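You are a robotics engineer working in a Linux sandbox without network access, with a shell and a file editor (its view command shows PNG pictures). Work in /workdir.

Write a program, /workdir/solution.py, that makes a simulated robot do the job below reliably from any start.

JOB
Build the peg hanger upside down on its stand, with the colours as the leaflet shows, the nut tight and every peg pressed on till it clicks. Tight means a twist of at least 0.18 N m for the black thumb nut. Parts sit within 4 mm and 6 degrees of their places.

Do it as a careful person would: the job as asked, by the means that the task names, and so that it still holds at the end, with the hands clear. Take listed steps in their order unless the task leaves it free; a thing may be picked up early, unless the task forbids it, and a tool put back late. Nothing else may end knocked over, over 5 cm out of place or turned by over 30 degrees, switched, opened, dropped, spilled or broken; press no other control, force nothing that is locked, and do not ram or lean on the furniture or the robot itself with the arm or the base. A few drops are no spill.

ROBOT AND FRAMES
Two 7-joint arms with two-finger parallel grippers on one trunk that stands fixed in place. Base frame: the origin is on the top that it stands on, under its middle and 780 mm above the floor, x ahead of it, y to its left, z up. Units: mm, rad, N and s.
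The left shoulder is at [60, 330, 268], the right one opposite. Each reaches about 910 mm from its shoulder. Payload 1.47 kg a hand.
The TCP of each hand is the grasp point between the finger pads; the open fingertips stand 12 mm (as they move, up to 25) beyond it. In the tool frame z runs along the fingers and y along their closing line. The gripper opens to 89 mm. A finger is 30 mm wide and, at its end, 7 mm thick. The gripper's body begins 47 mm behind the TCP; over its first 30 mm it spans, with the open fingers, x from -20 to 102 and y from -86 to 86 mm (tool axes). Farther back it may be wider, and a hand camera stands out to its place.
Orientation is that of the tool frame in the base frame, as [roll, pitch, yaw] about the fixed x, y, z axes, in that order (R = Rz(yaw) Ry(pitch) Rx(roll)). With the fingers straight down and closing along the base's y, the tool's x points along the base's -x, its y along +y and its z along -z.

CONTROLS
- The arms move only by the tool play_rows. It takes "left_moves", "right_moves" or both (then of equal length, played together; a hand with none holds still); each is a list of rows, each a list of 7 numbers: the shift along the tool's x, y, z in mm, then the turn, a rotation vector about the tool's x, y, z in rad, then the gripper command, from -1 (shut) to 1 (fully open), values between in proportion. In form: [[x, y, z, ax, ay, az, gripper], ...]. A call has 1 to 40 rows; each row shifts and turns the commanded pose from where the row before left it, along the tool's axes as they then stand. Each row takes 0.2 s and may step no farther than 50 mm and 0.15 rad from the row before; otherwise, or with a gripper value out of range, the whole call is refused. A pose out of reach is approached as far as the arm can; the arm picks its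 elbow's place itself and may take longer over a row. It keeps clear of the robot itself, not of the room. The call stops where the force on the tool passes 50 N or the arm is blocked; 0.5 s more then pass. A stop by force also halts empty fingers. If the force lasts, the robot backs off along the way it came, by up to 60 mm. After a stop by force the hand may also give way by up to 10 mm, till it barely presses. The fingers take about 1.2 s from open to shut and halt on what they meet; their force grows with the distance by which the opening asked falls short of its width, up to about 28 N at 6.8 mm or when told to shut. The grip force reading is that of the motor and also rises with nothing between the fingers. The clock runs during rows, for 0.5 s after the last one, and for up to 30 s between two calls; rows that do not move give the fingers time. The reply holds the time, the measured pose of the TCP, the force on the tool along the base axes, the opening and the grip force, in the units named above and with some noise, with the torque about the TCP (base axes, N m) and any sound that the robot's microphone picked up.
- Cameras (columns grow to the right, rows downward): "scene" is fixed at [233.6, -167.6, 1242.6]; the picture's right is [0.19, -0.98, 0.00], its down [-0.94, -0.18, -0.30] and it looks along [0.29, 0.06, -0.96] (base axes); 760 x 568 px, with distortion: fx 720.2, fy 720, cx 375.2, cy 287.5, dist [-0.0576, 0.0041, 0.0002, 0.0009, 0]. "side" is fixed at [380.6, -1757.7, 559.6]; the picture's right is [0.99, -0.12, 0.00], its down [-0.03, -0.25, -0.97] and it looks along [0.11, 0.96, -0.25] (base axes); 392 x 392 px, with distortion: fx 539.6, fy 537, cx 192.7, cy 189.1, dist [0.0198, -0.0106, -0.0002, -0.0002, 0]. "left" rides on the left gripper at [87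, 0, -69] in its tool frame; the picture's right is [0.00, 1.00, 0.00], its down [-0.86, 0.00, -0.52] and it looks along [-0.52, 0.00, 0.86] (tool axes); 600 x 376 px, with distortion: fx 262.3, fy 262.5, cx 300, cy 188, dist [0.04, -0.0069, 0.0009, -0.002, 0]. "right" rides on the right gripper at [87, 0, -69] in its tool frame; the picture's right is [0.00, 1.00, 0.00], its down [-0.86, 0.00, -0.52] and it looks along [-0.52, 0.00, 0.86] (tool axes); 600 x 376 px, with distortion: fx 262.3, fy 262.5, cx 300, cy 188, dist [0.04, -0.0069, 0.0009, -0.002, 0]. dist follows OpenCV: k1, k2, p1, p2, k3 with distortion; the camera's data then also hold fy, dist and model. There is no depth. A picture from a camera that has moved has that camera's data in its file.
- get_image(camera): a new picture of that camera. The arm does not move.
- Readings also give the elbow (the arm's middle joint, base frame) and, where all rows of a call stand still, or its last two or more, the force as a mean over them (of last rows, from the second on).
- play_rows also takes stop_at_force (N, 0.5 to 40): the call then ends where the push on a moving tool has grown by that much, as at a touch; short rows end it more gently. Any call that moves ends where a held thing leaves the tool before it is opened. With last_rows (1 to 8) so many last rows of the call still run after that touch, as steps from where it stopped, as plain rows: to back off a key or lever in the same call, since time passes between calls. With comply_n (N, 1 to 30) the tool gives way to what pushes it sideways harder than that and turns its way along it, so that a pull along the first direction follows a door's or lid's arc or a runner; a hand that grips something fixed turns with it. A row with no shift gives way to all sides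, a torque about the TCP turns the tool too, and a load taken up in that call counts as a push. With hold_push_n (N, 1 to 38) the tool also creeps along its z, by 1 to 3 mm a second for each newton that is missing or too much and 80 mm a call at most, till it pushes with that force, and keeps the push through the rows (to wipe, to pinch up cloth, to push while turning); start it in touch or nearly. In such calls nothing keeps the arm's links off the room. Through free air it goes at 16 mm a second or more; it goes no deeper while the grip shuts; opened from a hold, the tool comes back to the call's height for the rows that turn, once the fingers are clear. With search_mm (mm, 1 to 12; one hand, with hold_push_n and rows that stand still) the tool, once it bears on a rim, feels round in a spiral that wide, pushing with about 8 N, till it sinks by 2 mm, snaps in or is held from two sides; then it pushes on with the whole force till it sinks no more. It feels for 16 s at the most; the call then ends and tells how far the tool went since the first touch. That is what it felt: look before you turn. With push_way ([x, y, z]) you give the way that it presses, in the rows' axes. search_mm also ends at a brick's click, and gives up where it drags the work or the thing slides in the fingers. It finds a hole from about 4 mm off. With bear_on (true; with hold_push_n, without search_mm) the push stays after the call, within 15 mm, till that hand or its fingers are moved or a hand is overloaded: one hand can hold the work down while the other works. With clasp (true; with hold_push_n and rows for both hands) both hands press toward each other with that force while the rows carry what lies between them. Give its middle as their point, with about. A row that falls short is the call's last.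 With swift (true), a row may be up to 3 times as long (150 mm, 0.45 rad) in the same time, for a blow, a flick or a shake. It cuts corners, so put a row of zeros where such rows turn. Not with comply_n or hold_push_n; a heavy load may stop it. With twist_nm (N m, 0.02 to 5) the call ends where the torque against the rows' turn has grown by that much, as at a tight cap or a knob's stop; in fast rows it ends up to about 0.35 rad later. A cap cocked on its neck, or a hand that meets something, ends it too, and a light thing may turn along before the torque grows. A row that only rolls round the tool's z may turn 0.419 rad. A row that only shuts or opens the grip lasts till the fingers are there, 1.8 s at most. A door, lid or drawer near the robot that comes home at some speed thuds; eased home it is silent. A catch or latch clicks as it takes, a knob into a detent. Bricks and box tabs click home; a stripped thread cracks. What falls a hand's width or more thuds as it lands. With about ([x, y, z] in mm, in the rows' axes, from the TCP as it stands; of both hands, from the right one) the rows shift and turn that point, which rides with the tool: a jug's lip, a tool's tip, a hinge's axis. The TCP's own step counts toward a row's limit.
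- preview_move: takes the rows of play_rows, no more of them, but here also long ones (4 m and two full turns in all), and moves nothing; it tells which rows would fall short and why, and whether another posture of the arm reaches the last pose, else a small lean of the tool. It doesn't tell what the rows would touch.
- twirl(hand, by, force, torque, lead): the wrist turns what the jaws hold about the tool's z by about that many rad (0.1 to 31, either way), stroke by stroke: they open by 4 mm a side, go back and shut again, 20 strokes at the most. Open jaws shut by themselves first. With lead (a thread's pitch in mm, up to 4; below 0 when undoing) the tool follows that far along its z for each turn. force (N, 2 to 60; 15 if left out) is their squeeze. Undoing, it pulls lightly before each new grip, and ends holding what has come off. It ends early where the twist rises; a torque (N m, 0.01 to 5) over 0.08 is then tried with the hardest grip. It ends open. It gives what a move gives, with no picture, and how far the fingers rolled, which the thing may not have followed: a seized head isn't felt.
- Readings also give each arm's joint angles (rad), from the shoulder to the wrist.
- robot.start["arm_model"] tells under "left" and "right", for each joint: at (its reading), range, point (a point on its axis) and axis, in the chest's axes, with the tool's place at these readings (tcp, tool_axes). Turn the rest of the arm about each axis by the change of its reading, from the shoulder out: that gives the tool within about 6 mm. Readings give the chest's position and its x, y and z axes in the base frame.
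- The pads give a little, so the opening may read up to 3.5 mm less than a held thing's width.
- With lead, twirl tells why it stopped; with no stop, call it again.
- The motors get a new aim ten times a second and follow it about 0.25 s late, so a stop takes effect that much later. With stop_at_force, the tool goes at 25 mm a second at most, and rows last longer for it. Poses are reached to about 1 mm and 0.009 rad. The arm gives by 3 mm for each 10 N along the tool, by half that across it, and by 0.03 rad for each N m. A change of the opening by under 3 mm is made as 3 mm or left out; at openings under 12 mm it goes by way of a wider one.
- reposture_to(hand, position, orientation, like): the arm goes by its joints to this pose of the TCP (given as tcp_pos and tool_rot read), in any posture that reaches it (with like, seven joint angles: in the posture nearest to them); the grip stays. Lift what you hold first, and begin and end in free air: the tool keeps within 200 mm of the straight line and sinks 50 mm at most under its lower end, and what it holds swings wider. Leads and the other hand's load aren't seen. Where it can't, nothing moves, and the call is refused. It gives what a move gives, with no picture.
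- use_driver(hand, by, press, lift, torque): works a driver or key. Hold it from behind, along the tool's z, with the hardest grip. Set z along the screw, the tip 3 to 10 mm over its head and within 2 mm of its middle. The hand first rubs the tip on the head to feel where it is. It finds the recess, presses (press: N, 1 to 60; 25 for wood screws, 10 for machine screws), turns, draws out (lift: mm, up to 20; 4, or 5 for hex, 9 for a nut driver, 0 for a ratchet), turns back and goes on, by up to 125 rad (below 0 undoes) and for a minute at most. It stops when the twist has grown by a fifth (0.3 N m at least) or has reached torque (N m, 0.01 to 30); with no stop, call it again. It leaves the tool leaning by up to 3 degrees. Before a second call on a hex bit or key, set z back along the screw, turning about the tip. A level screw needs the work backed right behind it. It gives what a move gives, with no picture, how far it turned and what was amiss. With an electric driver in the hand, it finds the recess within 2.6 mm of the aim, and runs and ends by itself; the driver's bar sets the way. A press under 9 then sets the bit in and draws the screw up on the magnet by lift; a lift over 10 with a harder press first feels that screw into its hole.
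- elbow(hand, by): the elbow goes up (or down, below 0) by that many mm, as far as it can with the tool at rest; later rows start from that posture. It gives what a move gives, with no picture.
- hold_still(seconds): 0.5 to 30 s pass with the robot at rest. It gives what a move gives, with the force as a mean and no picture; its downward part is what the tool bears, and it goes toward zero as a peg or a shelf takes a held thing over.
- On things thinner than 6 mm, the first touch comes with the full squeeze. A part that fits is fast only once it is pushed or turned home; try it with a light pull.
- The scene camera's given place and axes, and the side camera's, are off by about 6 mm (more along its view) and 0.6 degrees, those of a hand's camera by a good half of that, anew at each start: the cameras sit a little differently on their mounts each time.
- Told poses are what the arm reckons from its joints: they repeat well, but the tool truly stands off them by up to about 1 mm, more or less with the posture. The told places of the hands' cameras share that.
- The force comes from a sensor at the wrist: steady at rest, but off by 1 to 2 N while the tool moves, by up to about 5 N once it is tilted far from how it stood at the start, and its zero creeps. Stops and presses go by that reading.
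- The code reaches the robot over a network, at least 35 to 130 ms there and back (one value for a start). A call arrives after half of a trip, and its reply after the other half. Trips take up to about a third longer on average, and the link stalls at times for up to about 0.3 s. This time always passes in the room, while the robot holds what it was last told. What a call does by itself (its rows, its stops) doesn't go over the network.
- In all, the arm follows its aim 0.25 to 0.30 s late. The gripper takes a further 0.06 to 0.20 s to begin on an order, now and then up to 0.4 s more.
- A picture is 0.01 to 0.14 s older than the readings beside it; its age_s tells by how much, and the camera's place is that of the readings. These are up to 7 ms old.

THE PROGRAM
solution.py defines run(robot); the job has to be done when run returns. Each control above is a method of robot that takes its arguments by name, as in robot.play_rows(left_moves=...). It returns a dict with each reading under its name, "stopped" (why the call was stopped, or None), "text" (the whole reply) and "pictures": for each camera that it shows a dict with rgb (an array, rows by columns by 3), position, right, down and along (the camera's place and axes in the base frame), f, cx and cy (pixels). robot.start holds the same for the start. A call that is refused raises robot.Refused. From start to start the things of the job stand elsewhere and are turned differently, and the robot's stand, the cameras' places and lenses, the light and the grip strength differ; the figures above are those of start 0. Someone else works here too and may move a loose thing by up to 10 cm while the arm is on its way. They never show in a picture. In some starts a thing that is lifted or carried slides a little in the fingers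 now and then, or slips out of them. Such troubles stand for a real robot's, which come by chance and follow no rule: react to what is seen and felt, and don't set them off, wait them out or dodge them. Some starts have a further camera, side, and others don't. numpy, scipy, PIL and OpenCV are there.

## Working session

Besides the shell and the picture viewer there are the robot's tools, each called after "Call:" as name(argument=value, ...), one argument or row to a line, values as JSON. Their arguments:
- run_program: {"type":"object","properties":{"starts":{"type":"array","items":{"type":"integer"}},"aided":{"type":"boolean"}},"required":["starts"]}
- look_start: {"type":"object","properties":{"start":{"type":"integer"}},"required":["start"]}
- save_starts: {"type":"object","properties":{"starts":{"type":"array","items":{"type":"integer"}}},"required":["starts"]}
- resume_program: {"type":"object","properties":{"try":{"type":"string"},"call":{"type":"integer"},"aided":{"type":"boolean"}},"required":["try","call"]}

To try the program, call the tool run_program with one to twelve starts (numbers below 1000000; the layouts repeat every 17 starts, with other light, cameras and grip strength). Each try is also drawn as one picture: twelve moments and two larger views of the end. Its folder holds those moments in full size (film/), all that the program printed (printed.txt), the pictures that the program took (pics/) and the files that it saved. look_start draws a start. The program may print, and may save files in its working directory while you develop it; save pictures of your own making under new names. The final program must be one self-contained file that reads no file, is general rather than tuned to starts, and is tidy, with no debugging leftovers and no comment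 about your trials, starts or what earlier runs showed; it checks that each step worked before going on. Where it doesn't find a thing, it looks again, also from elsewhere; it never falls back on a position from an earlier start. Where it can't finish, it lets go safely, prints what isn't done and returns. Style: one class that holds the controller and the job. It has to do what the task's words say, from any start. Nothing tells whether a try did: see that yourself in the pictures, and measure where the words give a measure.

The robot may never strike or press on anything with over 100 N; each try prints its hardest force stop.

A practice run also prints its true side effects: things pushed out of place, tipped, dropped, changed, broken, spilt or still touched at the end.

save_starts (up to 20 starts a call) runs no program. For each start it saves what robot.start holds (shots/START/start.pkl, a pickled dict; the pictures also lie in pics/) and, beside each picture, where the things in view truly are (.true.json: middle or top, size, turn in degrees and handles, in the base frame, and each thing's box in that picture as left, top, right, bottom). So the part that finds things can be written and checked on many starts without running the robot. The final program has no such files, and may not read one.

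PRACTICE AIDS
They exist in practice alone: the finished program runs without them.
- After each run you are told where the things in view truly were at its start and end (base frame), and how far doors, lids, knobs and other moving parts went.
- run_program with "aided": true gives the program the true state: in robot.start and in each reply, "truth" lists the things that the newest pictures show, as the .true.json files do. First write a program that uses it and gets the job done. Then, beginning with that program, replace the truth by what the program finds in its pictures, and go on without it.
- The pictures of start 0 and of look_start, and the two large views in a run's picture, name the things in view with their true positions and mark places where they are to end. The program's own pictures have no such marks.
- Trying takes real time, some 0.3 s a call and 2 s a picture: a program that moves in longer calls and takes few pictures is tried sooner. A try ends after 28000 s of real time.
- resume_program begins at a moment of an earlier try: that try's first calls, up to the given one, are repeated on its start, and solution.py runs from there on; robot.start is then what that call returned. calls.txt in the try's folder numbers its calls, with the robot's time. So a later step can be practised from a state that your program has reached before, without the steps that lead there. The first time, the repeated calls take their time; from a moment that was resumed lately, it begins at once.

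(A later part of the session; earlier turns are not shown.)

```bash
cd /workdir/dev; ls; wc -l a_head.py b_see.py c_move.py d_job.py; ls /workdir; cat sm.py | head -60
```

```text
a_head.py
a_head_v3.py
a_head_v4.py
a_head_v5.py
b_see.py
b_see_v3.py
b_see_v4.py
b_see_v5.py
ba.py
base.py
build.sh
c_move.py
c_move_v3.py
c_move_v4.py
c_move_v5.py
cal_all.py
cams4.pkl
clr.py
colours.pkl
core.py
crops.py
d_job.py
d_job_v3.py
d_job_v4.py
d_job_v5.py
data.py
det.py
draw.py
e1.py
e10.py
e11.py
e12.py
e13.py
e14.py
e15.py
e2.py
e3.py
e4.py
e5.py
e6.py
e6b.py
e7.py
e8.py
e9.py
ed.py
elb.py
fix.pkl
fixglob.py
inhand.py
inpeg.py
kin.py
leaf.py
lie.pkl
lie.py
lie2.pkl
lie3.pkl
lie4.pkl
lie4.py
mk.py
mounts.pkl
o1.txt
o2.txt
off.py
p.sh
p_feel.py
p_hub.py
p_nut.py
p_play.py
plan_test.py
rl.py
sm.py
t1.py
t10.py
t11.py
t2.py
t3.py
t6.py
t7.py
t8.py
t9.py
tr.sh
util.py
v1.py
y_inject.py
yaws.py
z_debug.py
z_debug_v4.py
  371 a_head.py
  420 b_see.py
  327 c_move.py
  465 d_job.py
 1583 total
__pycache__
dev
pics
runs
shots
solution.py
start0
"""sm.py RUN...: a compact account of each try"""
import sys,glob,re,os
for run in sys.argv[1:]:
  for d in glob.glob('/workdir/runs/%s'%run) or sorted(glob.glob('/workdir/runs/%s*'%run)):
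    o=[];print('==',d.split('/')[-1],open(d+'/printed.txt').read().strip().replace('\n',' / ')[-400:]);st=False;sk=''
    for l in open(d+'/trace.txt'):
        l=l.strip()
        m=re.match(r'> (mount|tighten|put_aside|hunt|straighten|press_from_above|slide_out)\S* ?(\w*).*call (\d+)',l)
        if m:
            if m[1] in('mount','tighten','straighten'): o.append('| %s@%s:'%(m[2] if m[1]=='mount' else m[1][:8],m[3]))
            else: o.append(m[1].upper()+'@'+m[3])
            if m[1]=='straighten': st=True;o.append(sk)
        elif l.startswith('< straighten'): st=False;o.append(l.split()[3][0]+tr)
        elif l.startswith('skews'):
            sk=re.sub(r'\s+',' ',re.search(r'\[.*?\] stray \S+ hub \[.*?\]',l)[0]).replace('stray ','').replace(' hub ','');tr=' true'+' '.join(re.findall(r', (-?\d+)\)',l))+' h'+l.split()[-1]
            if st: o.append(sk)
        elif l.startswith('= plan '):
            m=re.search(r'grasp\(c(\d+) o(\d+) .* p(\S+) r',l)
            m=m or re.search(r'grasp\(c(\d+) o(\d+) .* (t\d+)',l)
            if not m or int(m[1])>25: o.append('g(c%s,p%s)'%(m[1],m[3]) if m else 'NG')
        elif l.startswith('DROP'): o.append('DROP:'+l.split()[2])
        elif l.startswith('> park'): o.append('~')
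        elif l.startswith('> ease'): o.append('EASE')
        elif l.startswith('offset'): o.append(re.search(r'at stand \[.*?\]',l)[0])
        elif l.startswith('< pick -> False'): o.append('PICKFAIL')
        elif l.startswith('= lower'): o.append('L%.0f'%float(l.split('-> ')[1].split()[0]))
        elif l.startswith('= feel_in'): o.append('f%.0f'%float(l.split('-> ')[1].split()[0]))
        elif l.startswith('= sits') and '-> False' in l:
            w='NOTSIT:'+re.match(r'= sits ([a-z]+)',l)[1]; o.append(w)
        elif l.startswith('= travel') and 'False' in l: o.append('TRAVELFAIL')
        elif re.match('= measure_(hub|built)',l) and '-> False' in l: o.append('no'+l.split()[1][8:])
        elif l.startswith('= measure_grip'):
            m=re.search(r'None (\S+) n(\d+) (\S+) n(\d+) slid (\[.*?\]).* d(\[.*?\])',l)
            if m:
                dd=[float(x) for x in m[6][1:-1].split()]; took=float(m[3])>float(m[1])+.15 and int(m[4])>int(m[2])+12
                if took or max(map(abs,dd))>2.5: o.append('%s(%s/%s d%s)'%('SLID' if took else 'off',m[1],m[3],dd))
        elif 'heard' in l:
            m=re.search(r'F \[\S+ \S+ (\S+)\]',l); o.append(l.split('heard: ')[1].split(' | ')[0]+'%.0f'%float(m[1]))
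        elif l.startswith('< press -> False'): o.append('NOCLICK')
        elif l.startswith('= bears_twist'): o.append('twist'+l.split()[3])
        if 'leant' in l or ('out of reach' in l and ' elbow ' not in l): o.append('BAD[%s %s]'%(l.split()[0],l[-60:]))
        if l.startswith('#') and 'stopped' in l and 'touch' not in l and 'torque' not in l and 'sank' not in l and 'snap' not in l: o.append('STOP[%s %s]'%(l.split()[0],l.split('stopped')[-1].split('):')[-1][:45]))
    print(' '.join(o))
```

```bash
cd /workdir/dev; cat a_head.py c_move.py
```

```text
"""Builds the peg hanger upside down on its stand, with one hand and its camera at a time.

Poses are 4 x 4 matrices in the base frame; lengths are in mm, angles in rad, forces in N.
Each part is a few convex shapes whose outlines are fitted to the edges in the pictures,
and a few boxes that keep the hand clear of it.
"""
import heapq
import itertools
from types import SimpleNamespace

import cv2
import numpy as np
from scipy.spatial.transform import Rotation

X, Y, Z = np.eye(3)
DEGREE = np.pi / 180
QUARTER = np.pi / 2
inverse, norm = np.linalg.inv, np.linalg.norm


def frame(position=(0, 0, 0), turn=(0, 0, 0)):
    """A pose from a position and a rotation vector."""
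    pose = np.eye(4)
    pose[:3, :3] = cv2.Rodrigues(np.array(turn, float))[0]
    pose[:3, 3] = position
    return pose


def spin(angle):
    return frame(turn=angle * Z)


def shifted(pose, shift):
    return frame(shift) @ pose


def carry(pose, points):
    return np.asarray(points, float) @ pose[:3, :3].T + pose[:3, 3]


def turn_of(pose):
    return Rotation.from_matrix(pose[:3, :3]).as_rotvec()


def apart(first, second):
    return norm(first[:3, 3] - second[:3, 3])


def unit(vectors):
    return vectors / (norm(vectors, axis=-1, keepdims=True) + 1e-12)


def ramp(value, low, high):
    return np.clip((value - low) / (high - low), 0, 1)


def heading(vector):
    return np.arctan2(vector[1], vector[0])


def wrap(angle, period=2 * np.pi):
    return (angle + period / 2) % period - period / 2


def pointing_down(yaw, lean=(0, 0, 0)):
    """A tool with its x toward yaw, leaning by a rotation vector in its own axes."""
    return spin(yaw) @ frame(turn=np.pi * X) @ frame(turn=lean)


def yaw_and_lean(tool):
    lean = -unit(np.cross(Z, -tool[2, :3])) * np.arccos(np.clip(-tool[2, 2], -1, 1))
    return heading((tool @ frame(turn=-lean))[:, 0]), lean


def lies(pose):
    """Whether a part lies on its side."""
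    return abs(pose[2, 2]) < 0.6


def backed(tool, distance, rise=0.0):
    return shifted(tool @ frame(-distance * Z), rise * Z)


def rows_through(poses, opening, step=45.0, turn_step=0.14):
    """Rows that lead in straight lines from the first pose through the others."""
    rows = []
    for start, end in zip(poses, poses[1:]):
        change = inverse(start) @ end
        count = int(max(apart(start, end) / step, norm(turn_of(change)) / turn_step)) + 1
        shift, turn = change[:3, 3] / count, turn_of(change) / count
        rows += [[*carry(frame(turn=-k * turn), shift), *turn, 2 * opening / FULL_OPENING - 1] for k in range(count)]
    return np.round(rows, 6).tolist()


def without(things, thing):
    return [other for other in things if other is not thing]


def cheapest(options, *extras):
    """The option with the least cost, and that cost; an extra cost is worked out only where it matters."""
    queue = sorted((option.cost, index, 0) for index, option in enumerate(options))
    while queue and queue[0][0] < np.inf:
        cost, index, stage = heapq.heappop(queue)
        if stage == len(extras):
            return options[index], cost
        heapq.heappush(queue, (cost + extras[stage](options[index]), index, stage + 1))
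    return None, np.inf


def block(xs, ys, zs, yaw=0.0):
    """The corners of a box."""
    return carry(spin(yaw), list(itertools.product(xs, ys, zs)))


def drum(radius, zs, x=0.0, y=0.0):
    """Points on the rims of an upright cylinder."""
    angles = np.linspace(0, 2 * np.pi, 48, endpoint=False)
    return np.array([(x + radius * np.cos(a), y + radius * np.sin(a), z) for z in zs for a in angles])


def drum_blocks(radius, zs):
    return [block((-radius, radius), (-0.42 * radius, 0.42 * radius), zs, k * QUARTER / 2) for k in range(4)]


def solids(blocks):
    """Boxes as their centres, unit axes and half sizes."""
    corners = np.reshape(blocks, (-1, 8, 3))
    edges = corners[:, [4, 2, 1]] - corners[:, :1]
    return corners.mean(1), unit(edges), norm(edges, axis=2) / 2


def gap(first, second):
    """A lower bound of the distance between two sets of boxes, below 0 where they overlap."""
    (centre_a, axes_a, half_a), (centre_b, axes_b, half_b) = solids(first), solids(second)
    near = norm(centre_a[:, None] - centre_b, axis=2) - norm(half_a, axis=1)[:, None] - norm(half_b, axis=1)
    a, b = np.nonzero(near < 50)
    crossed = np.cross(axes_a[a, :, None], axes_b[b, None]).reshape(-1, 9, 3)
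    ways = np.concatenate([axes_a[a], axes_b[b], unit(crossed + 1e-6 * axes_a[a, :1])], axis=1)
    spans = np.concatenate([axes_a[a] * half_a[a, :, None], axes_b[b] * half_b[b, :, None]], axis=1)
    between = abs(ways @ (centre_b[b] - centre_a[a])[..., None])[..., 0]
    return (between - abs(ways @ spans.transpose(0, 2, 1)).sum(2)).max(1).min(initial=50.0)


def hidden(eye, points, blocks, margin=1.5):
    """Which points lie behind one of the boxes, seen from the eye."""
    result, rays = np.zeros(len(points), bool), (points - eye).T
    for centre, axes, half in zip(*solids(blocks)):
        start, way = (axes @ (eye - centre))[:, None], axes @ rays + 1e-9
        first, second = ((side * (half[:, None] + margin) - start) / way for side in (-1, 1))
        enter, leave = np.minimum(first, second).max(0), np.maximum(first, second).min(0)
        result |= (enter < leave) & (enter < 1) & (leave > 0)
    return result


def fingertip(opening):
    """How far the fingers stand beyond the TCP."""
    return np.interp(opening, (0, 14, 26, 40, 60, 66, 89), (24.3, 25.2, 25.0, 24.2, 21.2, 19.5, 12.2))


def finger_blocks(opening, tip=None):
    tip, inner = tip or fingertip(opening), opening / 2
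    knuckle = np.interp(opening, (0, 26, 40, 66, 89), (50, 61, 67, 76, 83))
    back = np.interp(opening, (0, 26, 40, 66, 89), (38, 43, 48, 56, 66))
    root = fingertip(opening)
    return [block(xs, (side * inner, side * outer), zs) for side in (-1, 1) for xs, outer, zs in (
        ((-15, 15), inner + 7, (root - 11, tip)),
        ((-15, 15), inner + 13, (root - 38, tip - 11)),
        ((-15, 15), inner + 18, (-80, tip - 36)),
        ((-9, 9), (inner + 22 + knuckle) / 2, (-80, root - 48)),
        ((-9, 9), knuckle, (-120, 12 - back)))]


def greyness(red, blue, far, near):
    return ramp(np.hypot(red + 0.17, blue - 0.33), far, near)


def or_glaring(plain, washed_out, brightness):
    """A colour counts also where the lamp's glare has made it pale."""
    return np.minimum(plain + washed_out * ramp(brightness, -0.1, 0.1), 1)


def share_of_peak(values):
    return values / (values.max(1, keepdims=True) + 0.03)


# How much a pixel belongs to a colour, from its log ratios red/green and blue/green and its
# log brightness, each taken against the board's wood. The last three compare along a line.
COLOURS = {
    'wood': lambda r, b, v: ramp(np.hypot(r, 0.7 * b), 0.16, 0.07),
    'green': lambda r, b, v: ramp(-r - 0.7 * np.maximum(b, 0), 0.1, 0.5),
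    'yellow': lambda r, b, v: or_glaring(ramp(-b, 0.1, 0.5), ramp(np.hypot(r + 0.16, 0.45 * b + 0.04), 0.14, 0.07), v),
    'blue': lambda r, b, v: or_glaring(ramp(b, 0.42, 0.65), ramp(b - r, 0.58, 0.7), v - 0.05),
    'red': lambda r, b, v: or_glaring(ramp(r, 0.4, 0.7), ramp(r, 0.03, 0.13) * ramp(b, 0.13, 0.25), v + 0.38),
    'brown': lambda r, b, v: ramp(4 * r - 0.6 * v, 0.1, 1.0),
    'pale': lambda r, b, v: ramp(v + np.minimum(r, 0), -0.4, 0.3),
    'paper': lambda r, b, v: ramp(np.hypot(r + 0.12, b - 0.23), 0.2, 0.07) * ramp(v, -0.6, -0.2),
    'grey': lambda r, b, v: greyness(r, b, 0.34, 0.06),
    'plain grey': lambda r, b, v: greyness(r, b, 0.18, 0.07) * ramp(v, -0.9, -0.55),
    'black': lambda r, b, v: np.maximum(greyness(r, b, 0.2, 0.04), ramp(v, -0.8, -1.4)),
    'lit grey': lambda r, b, v: share_of_peak(greyness(r, b, 0.34, 0.06) * np.exp(v)),
    'light': lambda r, b, v: ramp(v - v.max(1, keepdims=True), -0.5, 0),
    'dark': lambda r, b, v: ramp(v - v.min(1, keepdims=True), 0.7, 0),
}

# The hand's body, its rear box, the camera with its strut, and the wrist, in the tool frame.
HAND = [block((-23, 31), (-51, 51), (-150, -45)), block((-58, 0), (-21, 21), (-150, -80)),
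        block((72, 110), (-14, 14), (-150, -62)), block((0, 80), (-14, 14), (-150, -88)),
        block((-45, 45), (-45, 45), (-300, -120))]
# The arm's span to its wrist; the wrist lies this far behind the TCP and this far aside.
ARM_SPAN, WRIST_BEHIND, WRIST_ASIDE = 632, 247, 76
# The arm's two links, and the forearm's housing, whose axis rises over the line from the wrist to the elbow.
UPPER_ARM, LOWER_ARM, FOREARM_KINK = 298, 351, 12.7 * DEGREE
FOREARM = drum_blocks(80, (-20, 190))
# Where the hands wait, counted from their shoulders.
REST = {'left': (480, 70, 140), 'right': (440, -200, 140)}
FULL_OPENING, HOVER, LOOKOUT, SEATED, PRESS_LIMIT = 89, 65, 60, 2.6, 39
# The twist, in N m, that the nut is run down with, and the twist that it then has to bear.
NUT_TORQUE, PROOF_TORQUE = 0.25, 0.22
# Where a part is tried on its seat, one try after the other.
NUDGES = [(0, 0), (0, 0.8), (0, -0.8), (1.2, 0), (-1.2, 0), (0, 1.7), (0, -1.7), (2.4, 0), (-2.4, 0)]
PITCHES = np.radians([0, 10, -10, 20, -20, 28, -30, 34, 40, 46, 55])
STEEP = np.cos(57 * DEGREE)
# How much wider than the part the fingers open, how much higher and farther aside they stay, and what that costs.
FINGER_SETTINGS = ((14, 0, 0, 0), (7, 0, 0, 8), (7, 3, 0, 16), (7, 5, 0, 24), (7, 2, 7, 28), (7, 2, -7, 28))

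# The stand's frame lies in the middle of the hub's plate, with its x along the board.
STAND_HEIGHT, BOARD_THICKNESS = 80, 9
BOARD_X, BOARD_Y = (-370, 370), (-180, 140)
STAND = [block((-40, 40), (-40, 40), (-STAND_HEIGHT, -8))] + [
    block((108, 128), (-14, 14), (-STAND_HEIGHT, 0), (k + 0.5) * QUARTER) for k in range(4)]
STAND_OUTLINES = [(shape, 'brown') for shape in STAND] + [
    (drum(2.4, (-5, -2), 35.8 * np.cos(a), 35.8 * np.sin(a)), 'pale')
    for a in np.radians([22.5, -22.5, 90, -90, 157.5, -157.5])]

GROUND = [block(BOARD_X, BOARD_Y, (-30, 0)), block((-900, 900), (-900, 900), (-60, -BOARD_THICKNESS))]

# Camera places: x, y, height, and the tool's yaw and pitch in degrees. Those round the stand have their x
# pointing away from the shoulder.
BOARD_VIEWS = [(-200, -40, 320, 0, 10), (200, -20, 300, 0, 25), (-330, -60, 320, -150, 0)]
STAND_VIEWS = [(-40, -60, 320, 0, 10), (-110, 20, 310, 90, 15), (60, -90, 310, -90, 15), (-70, -20, 205, -140, 0),
               (0, -70, 205, -90, 0), (10, -50, 205, 0, 0), (-30, 0, 240, 0, 30), (-10, 70, 205, 90, 0)]
HANGER_VIEWS = [(0, -110, 280, -90, 0), (0, 110, 280, 90, 0), (110, 0, 280, 0, 0), (-90, 40, 280, 140, 0)]
# The spots that a lost part is looked for from, and the yaws and pitches that the tool may take there.
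SEARCH_SPOTS = [(x, y, 0) for x in (-360, -180, 0, 180, 360) for y in (-150, 50)]
SEARCH_HEIGHT, SEARCH_ATTITUDES = 270, [(0, 25), (0, 35), (90, 20), (-90, 20), (0, 10)]

# The hub's frame has its x toward a pin. Heights are those of a part's underside over the plate.
PIN_RADIUS, ARM_HOLE, ARM_STUDS = 21, -59, (-5, 53)
# How far the hub can turn either way in the stand, and how far off the middle it may lie.
HUB_PLAY, SHIFT_LIMIT = 2 * DEGREE, 1.2
# How far an arm's outer stud may lie off its aim before the nut is tightened, and in the end.
LOOSE_LIMIT, FINAL_LIMIT = 2.1, 2.7
DISC_HEIGHT, NUT_HEIGHT, THREAD_START, STEM_HEIGHT, STUD_HEIGHT, THREAD_PITCH = 12, 20, 28, 35, 8, 1.25
ARM_SEATS = [spin(k * QUARTER) @ frame((PIN_RADIUS - ARM_HOLE) * X) for k in range(4)]
HUB = drum_blocks(32, (-8, 5)) + [block((-4, 4), (-4, 4), (0, STEM_HEIGHT + STUD_HEIGHT))]
HUB_RIM = [(drum(32, (-8, 0)), 'green')]
HUB_OUTLINES = HUB_RIM + [(block((18.5, 29.8), (8 * side, 10 * side), (4.2, 4.21), k * QUARTER), 'light')
                          for k in range(4) for side in (-1, 1)]

# The leaflet's frame lies in the middle of its foot, with its y up the sheet.
LEAFLET_WIDTH, LEAFLET_LENGTH, LEAFLET_SLOPE = 420, 297, 58.4 * DEGREE
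SHEET = block((-LEAFLET_WIDTH / 2, LEAFLET_WIDTH / 2), (0, LEAFLET_LENGTH), (-3, 0))
LEAFLET_PROP = carry(frame(turn=-LEAFLET_SLOPE * X), block((-210, 210), (165, 260), (0, 260)))

ARM_BODY = block((-67.5, 67.5), (-7, 7), (0, 12))
# An arm that is set down on a long edge with this much heel falls onto its underside.
HEEL = 40 * DEGREE

PEG_COLOURS = ('red', 'yellow', 'blue')
PEG_SHAPE = np.vstack([drum(5.3, (0,))] + [block((-half, half), (-6, 6), (z,))
                                           for half, z in ((7.5, 12), (6.5, 50), (3, 60))])
PEG_PIN = block((-3, 3), (-3, 3), (0, 8))
# A lying peg looks much the same on its other side, and end for end.
END_FOR_END = frame(60 * Z, np.pi * X)
PEG_TWINS = [end @ spin(roll) for end in (np.eye(4), END_FOR_END) for roll in (0, QUARTER)]
DIAMETERS = [spin(k * 15 * DEGREE)[:3, 0] for k in range(12)]
UPRIGHT = [np.eye(4)]


def tipped(angle, directions):
    return [spin(2 * np.pi * k / directions) @ frame(turn=angle * DEGREE * Y) for k in range(directions)]


# A part's frame lies in the middle of its underside. Entry is how high over its seat it may first touch.
# A look is the heights where its colour is looked for, a footprint of half length, half width and corner
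# radius, and the attitudes that it may have there. A handle is a point, the closing line, the width
# there, how far the pads may reach beyond the point, and a cost.
PARTS = {
    'arm': SimpleNamespace(
        height=12, entry=9, colour='plain grey', turning=(0.1, 0.2, 0.1),
        looks=[((10,), (67.5, 7, 0), UPRIGHT),
               ((10,), (67.5, 7, 0), [frame(turn=roll * DEGREE * X) for roll in (30, -30, 90, -90)])],
        handles=[((x, 0, 6), Y, 14, 9, abs(x + 15) / 2) for x in (-50, -38, -26, -15, -4, 8, 20, 35, 50)]
        + [((ARM_STUDS[0], 0, 17), line, 4.5, 3.5, 90) for line in DIAMETERS],
        blocks=[ARM_BODY] + [block((x - 2.3, x + 2.3), (-2.3, 2.3), (12, 20)) for x in ARM_STUDS],
        rough=[(ARM_BODY, 'grey')],
        fine=[(block((-67.05, 67.05), (-6.55, 6.55), (12, 12.01)), 'lit grey'), (drum(3, (12,), ARM_HOLE), 'dark')]
        + [(drum(2.2, (12, 18), x), 'dark') for x in ARM_STUDS]),
    'disc': SimpleNamespace(
        height=8, entry=STEM_HEIGHT + STUD_HEIGHT - DISC_HEIGHT, colour='green', turning=(0.2, 0.2, 0),
        looks=[((6,), (28, 28, 28), UPRIGHT), ((12,), (26, 26, 26), tipped(25, 4))],
        handles=[(4 * Z, line, 55, 9, 0) for line in DIAMETERS], blocks=drum_blocks(28, (0, 8)),
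        rough=[(drum(27.8, (0, 8)), 'green')], fine=[(drum(27.8, (0, 8)), 'green'), (drum(5.2, (8,)), None)]),
    'nut': SimpleNamespace(
        height=13, entry=STEM_HEIGHT + STUD_HEIGHT - THREAD_START, colour='black', turning=(0.2, 0.2, 0),
        looks=[((8,), (14, 14, 14), UPRIGHT), ((14,), (12, 12, 12), tipped(40, 6) + tipped(90, 6))],
        handles=[(6.5 * Z, line, 28, 14, 0) for line in DIAMETERS], blocks=drum_blocks(14, (0, 13)),
        rough=[(drum(14, (0, 13)), 'black')], fine=[(drum(14, (0, 13)), 'black'), (drum(4.2, (13,)), 'dark')]),
    **{colour: SimpleNamespace(
        height=60, entry=STUD_HEIGHT, colour=colour, turning=(0.2, 0.2, 0.3),
< truncated lines 311-425 >
... right arm."""
        return wrap(self.bearing(tool) - yaw_and_lean(tool)[0])

    def raised(self, tool, height):
        """The tool at that height, or as near to it as the arm reaches."""
        wrist = self.wrist_of(tool)
        headroom = np.sqrt(max((ARM_SPAN - 12) ** 2 - wrist[:2] @ wrist[:2], 0)) - wrist[2]
        return shifted(tool, max(min(height - tool[2, 3], headroom), 0) * Z)

    def room_at(self, tool, obstacles):
        """The distance of the hand, with what it holds, from the obstacles."""
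        load = list(carry(self.held.grip, PARTS[self.held.name].blocks)) if self.held else []
        opening = self.width if self.held else max(self.width, self.opening)
        return gap(self.limbs_at(tool, finger_blocks(opening) + load), obstacles)

    def arc_to(self, goal):
        """Poses from here round the shoulder to the goal that turn the wrist the way its range allows."""
        def polar(tool):
            yaw, lean = yaw_and_lean(tool)
            radius = norm((tool[:3, 3] - self.hand.shoulder)[:2])
            return np.array([self.bearing(tool), radius, tool[2, 3], self.wrist_turn(tool), *lean])

        first, last = polar(self.aim), polar(goal)
        joint = -self.hand.side * self.read('joint angles')[6]
        first[3] = joint + wrap(first[3] - joint)
        change = last - first
        count = int(max(apart(self.aim, goal) / 38, norm([change[0] - change[3], *change[4:]]) / 0.13)) + 2
        return [frame(self.hand.shoulder * (1, 1, 0), bearing * Z) @ frame((radius, 0, height))
                @ pointing_down(-turn, lean) for bearing, radius, height, turn, *lean in np.linspace(first, last, count)]

    def cross(self, goal):
        """Go up and across, at the lowest clear height, to over the goal."""
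        obstacles, arc = self.obstacles(), self.arc_to(goal)

        def tightness(route):
            return max(22 - min(self.room_at(pose, obstacles) for pose in route.poses), 0)

        routes = [SimpleNamespace(cost=height / 100, poses=[self.raised(pose, height) for pose in arc])
                  for height in (150, 185, 220, 255, 290, 340)]
        route, _ = cheapest(routes, tightness)
        arrived = self.play(route.poses[:1] + route.poses)
        self.raise_elbow()
        return arrived

    def raise_elbow(self):
        """Turns of the tool make the elbow drift aside, toward the wall and the work."""
        aside = carry(inverse(self.forearm_at(self.tool)), self.read('elbow'))[1]
        if abs(aside) > 80:
            self.call('elbow', hand=self.hand.name, by=200)

    @property
    def flipped(self):
        """Whether a steep lean has turned the wrist over, which leaves it little range."""
        return abs(self.read('joint angles')[4]) > 1.9

    def ease_arm(self):
        """Hold the tool upright at an easy distance from the shoulder, with the wrist the right way up."""
        way = (self.aim[:3, 3] - self.hand.shoulder) * (1, 1, 0)
        place = self.aim[:3, 3] + unit(way) * np.clip(norm(way), 380, 600) - way
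        if not self.flipped:
            self.cross(shifted(pointing_down(yaw_and_lean(self.aim)[0]), place))
            return
        self.play([self.raised(self.aim, 380)])
        like = [-self.hand.side * heading(way), 0, 0, 1.8, 0, 1.4, 0]
        self.call('reposture_to', hand=self.hand.name, position=[*place[:2], 380],
                  orientation=[np.pi, 0, heading(way)], like=like)
        self.aim = self.tool

    def travel(self, goal):
        """Go up, across and down to the goal; False if that fails or the load is lost."""
        loaded = bool(self.held)
        for attempt in range(3):
            if attempt or self.flipped:
                self.ease_arm()
            if self.cross(goal) and (apart(self.aim, goal) < 0.1 or self.play([goal], 30)):
                return True
            if loaded and not self.still_holding():
                break
        return False

    def reach_cost(self, *poses):
        """Ask the robot whether it gets through the poses, coming from above; infinite if not."""
        arc = [self.raised(pose, 185) for pose in self.arc_to(poses[0])]
        rows = rows_through([self.aim, *arc[:-1:4], arc[-1], *poses], self.opening, 1000, 1.0)
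        return np.inf if 'fall short' in self.robot.preview_move(**self.moves(rows))['text'] else 0

    def still_holding(self):
        if self.held and abs(self.width - self.held.width) > min(4, self.held.width / 2):
            print(f'The {self.held.name} part slipped out of the fingers.')
            self.held = None
        return bool(self.held)

    def park(self):
        """Take the working hand to where it waits, high up and clear of the work."""
        place = frame(self.hand.shoulder + REST[self.hand.name])
        self.opening = FULL_OPENING
        if not self.travel(place @ pointing_down(self.bearing(place))):
            raise RuntimeError(f'the {self.hand.name} hand does not get out of the way')

    def use(self, hand):
        if hand is not self.hand:
            self.park()
            self.hand = hand
            self.aim, self.opening = self.tool, self.width
        if self.flipped:
            self.ease_arm()

    def hands_for(self, pose):
        """Both hands, the nearer one first; the working hand keeps its turn where that matters little."""
        return sorted((self.left, self.right),
                      key=lambda hand: norm(pose[:3, 3] - hand.shoulder) - 80 * (hand is self.hand))

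    def facing(self, pose):
        """The frame on the board under a pose, with its x pointing away from the shoulder."""
        return frame((*pose[:2, 3], self.board[2, 3]), self.bearing(pose) * Z)

    def viewpoint(self, ground, x, y, height, yaw, pitch):
        """The tool with the camera at that place over the ground, or higher where there is no room."""
        tool = pointing_down(yaw * DEGREE, pitch * DEGREE * Y)
        tool = ground @ shifted(tool, (x, y, height) - carry(tool, self.hand.camera[:3, 3]))
        while gap(self.limbs_at(tool, finger_blocks(FULL_OPENING)), self.obstacles()) < 15:
            tool = shifted(tool, 15 * Z)
        return tool

    def view_from(self, tool):
        self.opening = FULL_OPENING
        self.travel(tool)
        return self.take_view()

    def views_over(self, ground, places):
        return [self.view_from(self.viewpoint(ground, *place)) for place in places]

    def view_down_on(self, spot):
        """A view from straight over a spot; None if the hand does not get there."""
        options = [SimpleNamespace(cost=index, tool=self.viewpoint(self.facing(spot), 0, 0, SEARCH_HEIGHT, *attitude))
                   for index, attitude in enumerate(SEARCH_ATTITUDES)]
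        best, _ = cheapest(options, lambda option: self.strain(option.tool, [], self.obstacles()),
                           lambda option: self.reach_cost(option.tool))
        return best and self.view_from(best.tool)

    # Planning

    def obstacles(self, but=None):
        if self.stand is None:
            return []
        return self.fixed_blocks(but) + self.blocks_of(without(self.loose, but)) + self.pins

    def strain(self, tool, fingers, obstacles):
        """How awkward a pose is for the room, the reach and the wrist; infinite where it cannot be taken."""
        span, turn = norm(self.wrist_of(tool)), abs(self.wrist_turn(tool))
        folded = min(span, norm(self.wrist_of(backed(tool, HOVER))))
        if span > ARM_SPAN - 5 or folded < 135 or turn > 2.9 or tool[2, 2] > -STEEP:
            return np.inf
        limbs = self.limbs_at(tool, fingers)
        if gap(limbs, carry(self.board, GROUND)) < 0.7:
            return np.inf
        way_in = [carry(backed(tool, HOVER, rise), HAND + fingers) for rise in (0, 50)]
        room = gap(np.concatenate([limbs, *way_in]), obstacles)
        return np.inf if room < 0.5 else 60 * ramp(room, 3, 0.5) + 30 * (
            ramp(room, 14, 2) + ramp(span, ARM_SPAN - 45, ARM_SPAN) + ramp(folded, 230, 135) + ramp(turn, 2.2, 2.9)
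            + ramp(-tool[2, 2], 0.7, STEEP) + 2 * ramp(-tool[:3, 2] @ self.forearm_at(tool)[:3, 2], 0.9, 0.99))

    def grasps(self, part):
        """The ways to grip a part, with the lowest corner of the pads just over its underside."""
        model, axes = model_of(part.name, part.pose), part.pose[:3, :3]
        upright = np.argmax(abs(axes[2]))
        down = -axes[:, upright] * np.sign(axes[2, upright])
        for (point, line, width, room, cost), side, pitch in itertools.product(model.handles, (1, -1), PITCHES):
            middle, across = carry(part.pose, point), side * axes @ line
            along = unit(across[2] * across - Z)
            attitude = np.eye(4)
            attitude[:3, :3] = np.transpose([np.cross(across, along), across, along]) @ frame(turn=pitch * Y)[:3, :3]
            slant, _, steepness = down @ attitude[:3, :3]
            if abs(across[2]) > 0.45 or steepness < 0.5:
                continue
            depth = min(((carry(part.pose, model.blocks[0]) - middle) @ down).max() - 2, room)
            cost += 30 * abs(slant) + 20 * abs(across[2]) + 8 * (pitch < 0)
            cannot_stand_it_up = attitude[:3, 2] @ axes[:, 2] > -STEEP
            cost += 120 * cannot_stand_it_up
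            if part.name == 'arm':
                cost += 15 * (attitude[:3, 0] @ axes[:, 0] > 0)
            for play, lift, offset, extra in FINGER_SETTINGS:
                aside = np.clip(39 * slant * (depth < 20) + offset, -13, 13)
                beyond = min((depth - lift - 15 * abs(slant) + aside * slant) / steepness, 11)
                if beyond > -3:
                    tool = shifted(attitude, middle - carry(attitude, (aside, 0, fingertip(width) - beyond)))
                    yield SimpleNamespace(cost=cost + extra, grip=inverse(tool) @ part.pose, width=width,
                                          opening=width + play)

    def grasp_strain(self, part, grasp, obstacles):
        tool = part.pose @ inverse(grasp.grip)
        repeats = sum(apart(tool, failed) + 80 * norm(turn_of(inverse(tool) @ failed)) < 25
                      for failed in self.failed_grasps)
        return 25 * repeats + self.strain(tool, finger_blocks(grasp.opening, fingertip(grasp.width)), obstacles)

    def grasp_cost(self, part, more_obstacles=()):
        """The cost of the best grasp by the hand whose turn it would be."""
        obstacles = self.obstacles(but=part) + list(more_obstacles)
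        working, self.hand = self.hand, self.hands_for(part.pose)[0]
        _, cost = cheapest(list(self.grasps(part)), lambda grasp: self.grasp_strain(part, grasp, obstacles))
        self.hand = working
        return cost

    def place_of(self, seat):
        return (seat.on.pose if seat.on else self.hub) @ seat.offset

    def tool_on(self, seat, grasp):
        return shifted(self.place_of(seat), 1.5 * Z) @ inverse(grasp.grip)

    def best_seat(self, grasp, seats, obstacles, *extras):
        """The seat that suits this grip best, and its cost."""
        fingers = finger_blocks(grasp.width + 12, fingertip(grasp.width))
        return cheapest(seats, lambda seat: self.strain(self.tool_on(seat, grasp), fingers, obstacles), *extras)

    def seat_reach_cost(self, seat):
        tool = self.tool_on(seat, self.held)
        return self.reach_cost(backed(tool, LOOKOUT, PARTS[self.held.name].entry + 10), tool)

    def plan(self, part, seats=()):
        """The best grasp that the arm can reach and that, if seats are given, fits one of them."""
        obstacles = self.obstacles(but=part)

        def reach_cost(grasp):
            tool = part.pose @ inverse(grasp.grip)
            return self.reach_cost(backed(tool, HOVER), tool)

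        return cheapest(list(self.grasps(part)), lambda grasp: self.grasp_strain(part, grasp, obstacles),
                        lambda grasp: self.best_seat(grasp, seats, obstacles)[1] if seats else 0, reach_cost)[0]

    def plan_slide(self, part):
        """The best way to draw a part along the board with shut fingertips; None if there is none."""
        obstacles, blocks, options = self.obstacles(), np.array(self.blocks_of([part])), []
        top = np.append(blocks.mean((0, 1))[:2], np.max(carry(part.pose, PARTS[part.name].rough[0][0])[:, 2]))
        for way, length in itertools.product(np.arange(16) * QUARTER / 4, (50, 90, 130)):
            shift = length * spin(way)[:3, 0]
            moved = SimpleNamespace(name=part.name, pose=shifted(part.pose, shift))
            room = gap(np.concatenate([blocks + share * shift for share in np.linspace(12 / length, 1, 12)]), obstacles)
            if room > 1 and self.on_board(frame(top + 1.4 * shift)) and top[2] < self.stand[2, 3]:
                cost = self.grasp_cost(moved) + length / 5 + 40 * ramp(room, 10, 1)
                for yaw, pitch in itertools.product(np.arange(12) * QUARTER / 3, np.radians([0, 25, -25, 40, 55])):
                    tool = pointing_down(yaw, pitch * Y)
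                    edge = carry(tool, (-15 * np.sign(pitch), 0, fingertip(0)))
                    options.append(SimpleNamespace(cost=cost, shift=shift, tool=shifted(tool, top - edge)))

        def strain(slide):
            return max(self.strain(shifted(slide.tool, share * slide.shift), finger_blocks(0), obstacles)
                       for share in (0, 0.3, 0.6, 1))

        return cheapest(options, strain, lambda slide: self.reach_cost(
            backed(slide.tool, HOVER, 10), slide.tool, shifted(slide.tool, slide.shift)))[0]

    def spare_seats(self, part):
        """Places on the board with room round them, clear of the hanger.

        A part that lay is stood up, or else laid down again; an arm is heeled over, with room for the lower finger.
        """
        corners, obstacles, seats = PARTS[part.name].blocks, self.obstacles(), []
        attitudes, lift = [np.eye(4)], 0
        if lies(part.pose) and part.name == 'arm':
            attitudes, lift = [frame(turn=HEEL * np.sign(part.pose[2, 1]) * X)], 4.5
        elif lies(part.pose):
            attitudes.append(part.pose)
        turns = np.arange(0, 4, 1 if part.name == 'arm' and not lift else 0.5) * QUARTER
        for x, y, turn, attitude in itertools.product(range(-320, 321, 32), range(-150, 61, 30), turns, attitudes):
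            place = self.rested(part.name, self.board @ spin(turn) @ attitude, carry(self.board, (x, y, 0)))
            outline = carry(inverse(self.board) @ place, corners[0])[:, :2]
            if (norm(outline, axis=1).min() > 170 and abs(outline[:, 0]).max() < BOARD_X[1] - 15
                    and outline[:, 1].min() > BOARD_Y[0] + 15):
                room = gap(carry(place, corners), obstacles)
                cost = 100 - 2 * room + apart(place, self.tool) / 20 + 300 * lies(place)
                if room > 12:
                    on = SimpleNamespace(pose=shifted(place, lift * Z))
                    seats.append(SimpleNamespace(cost=cost, on=on, offset=np.eye(4)))
        return seats
```

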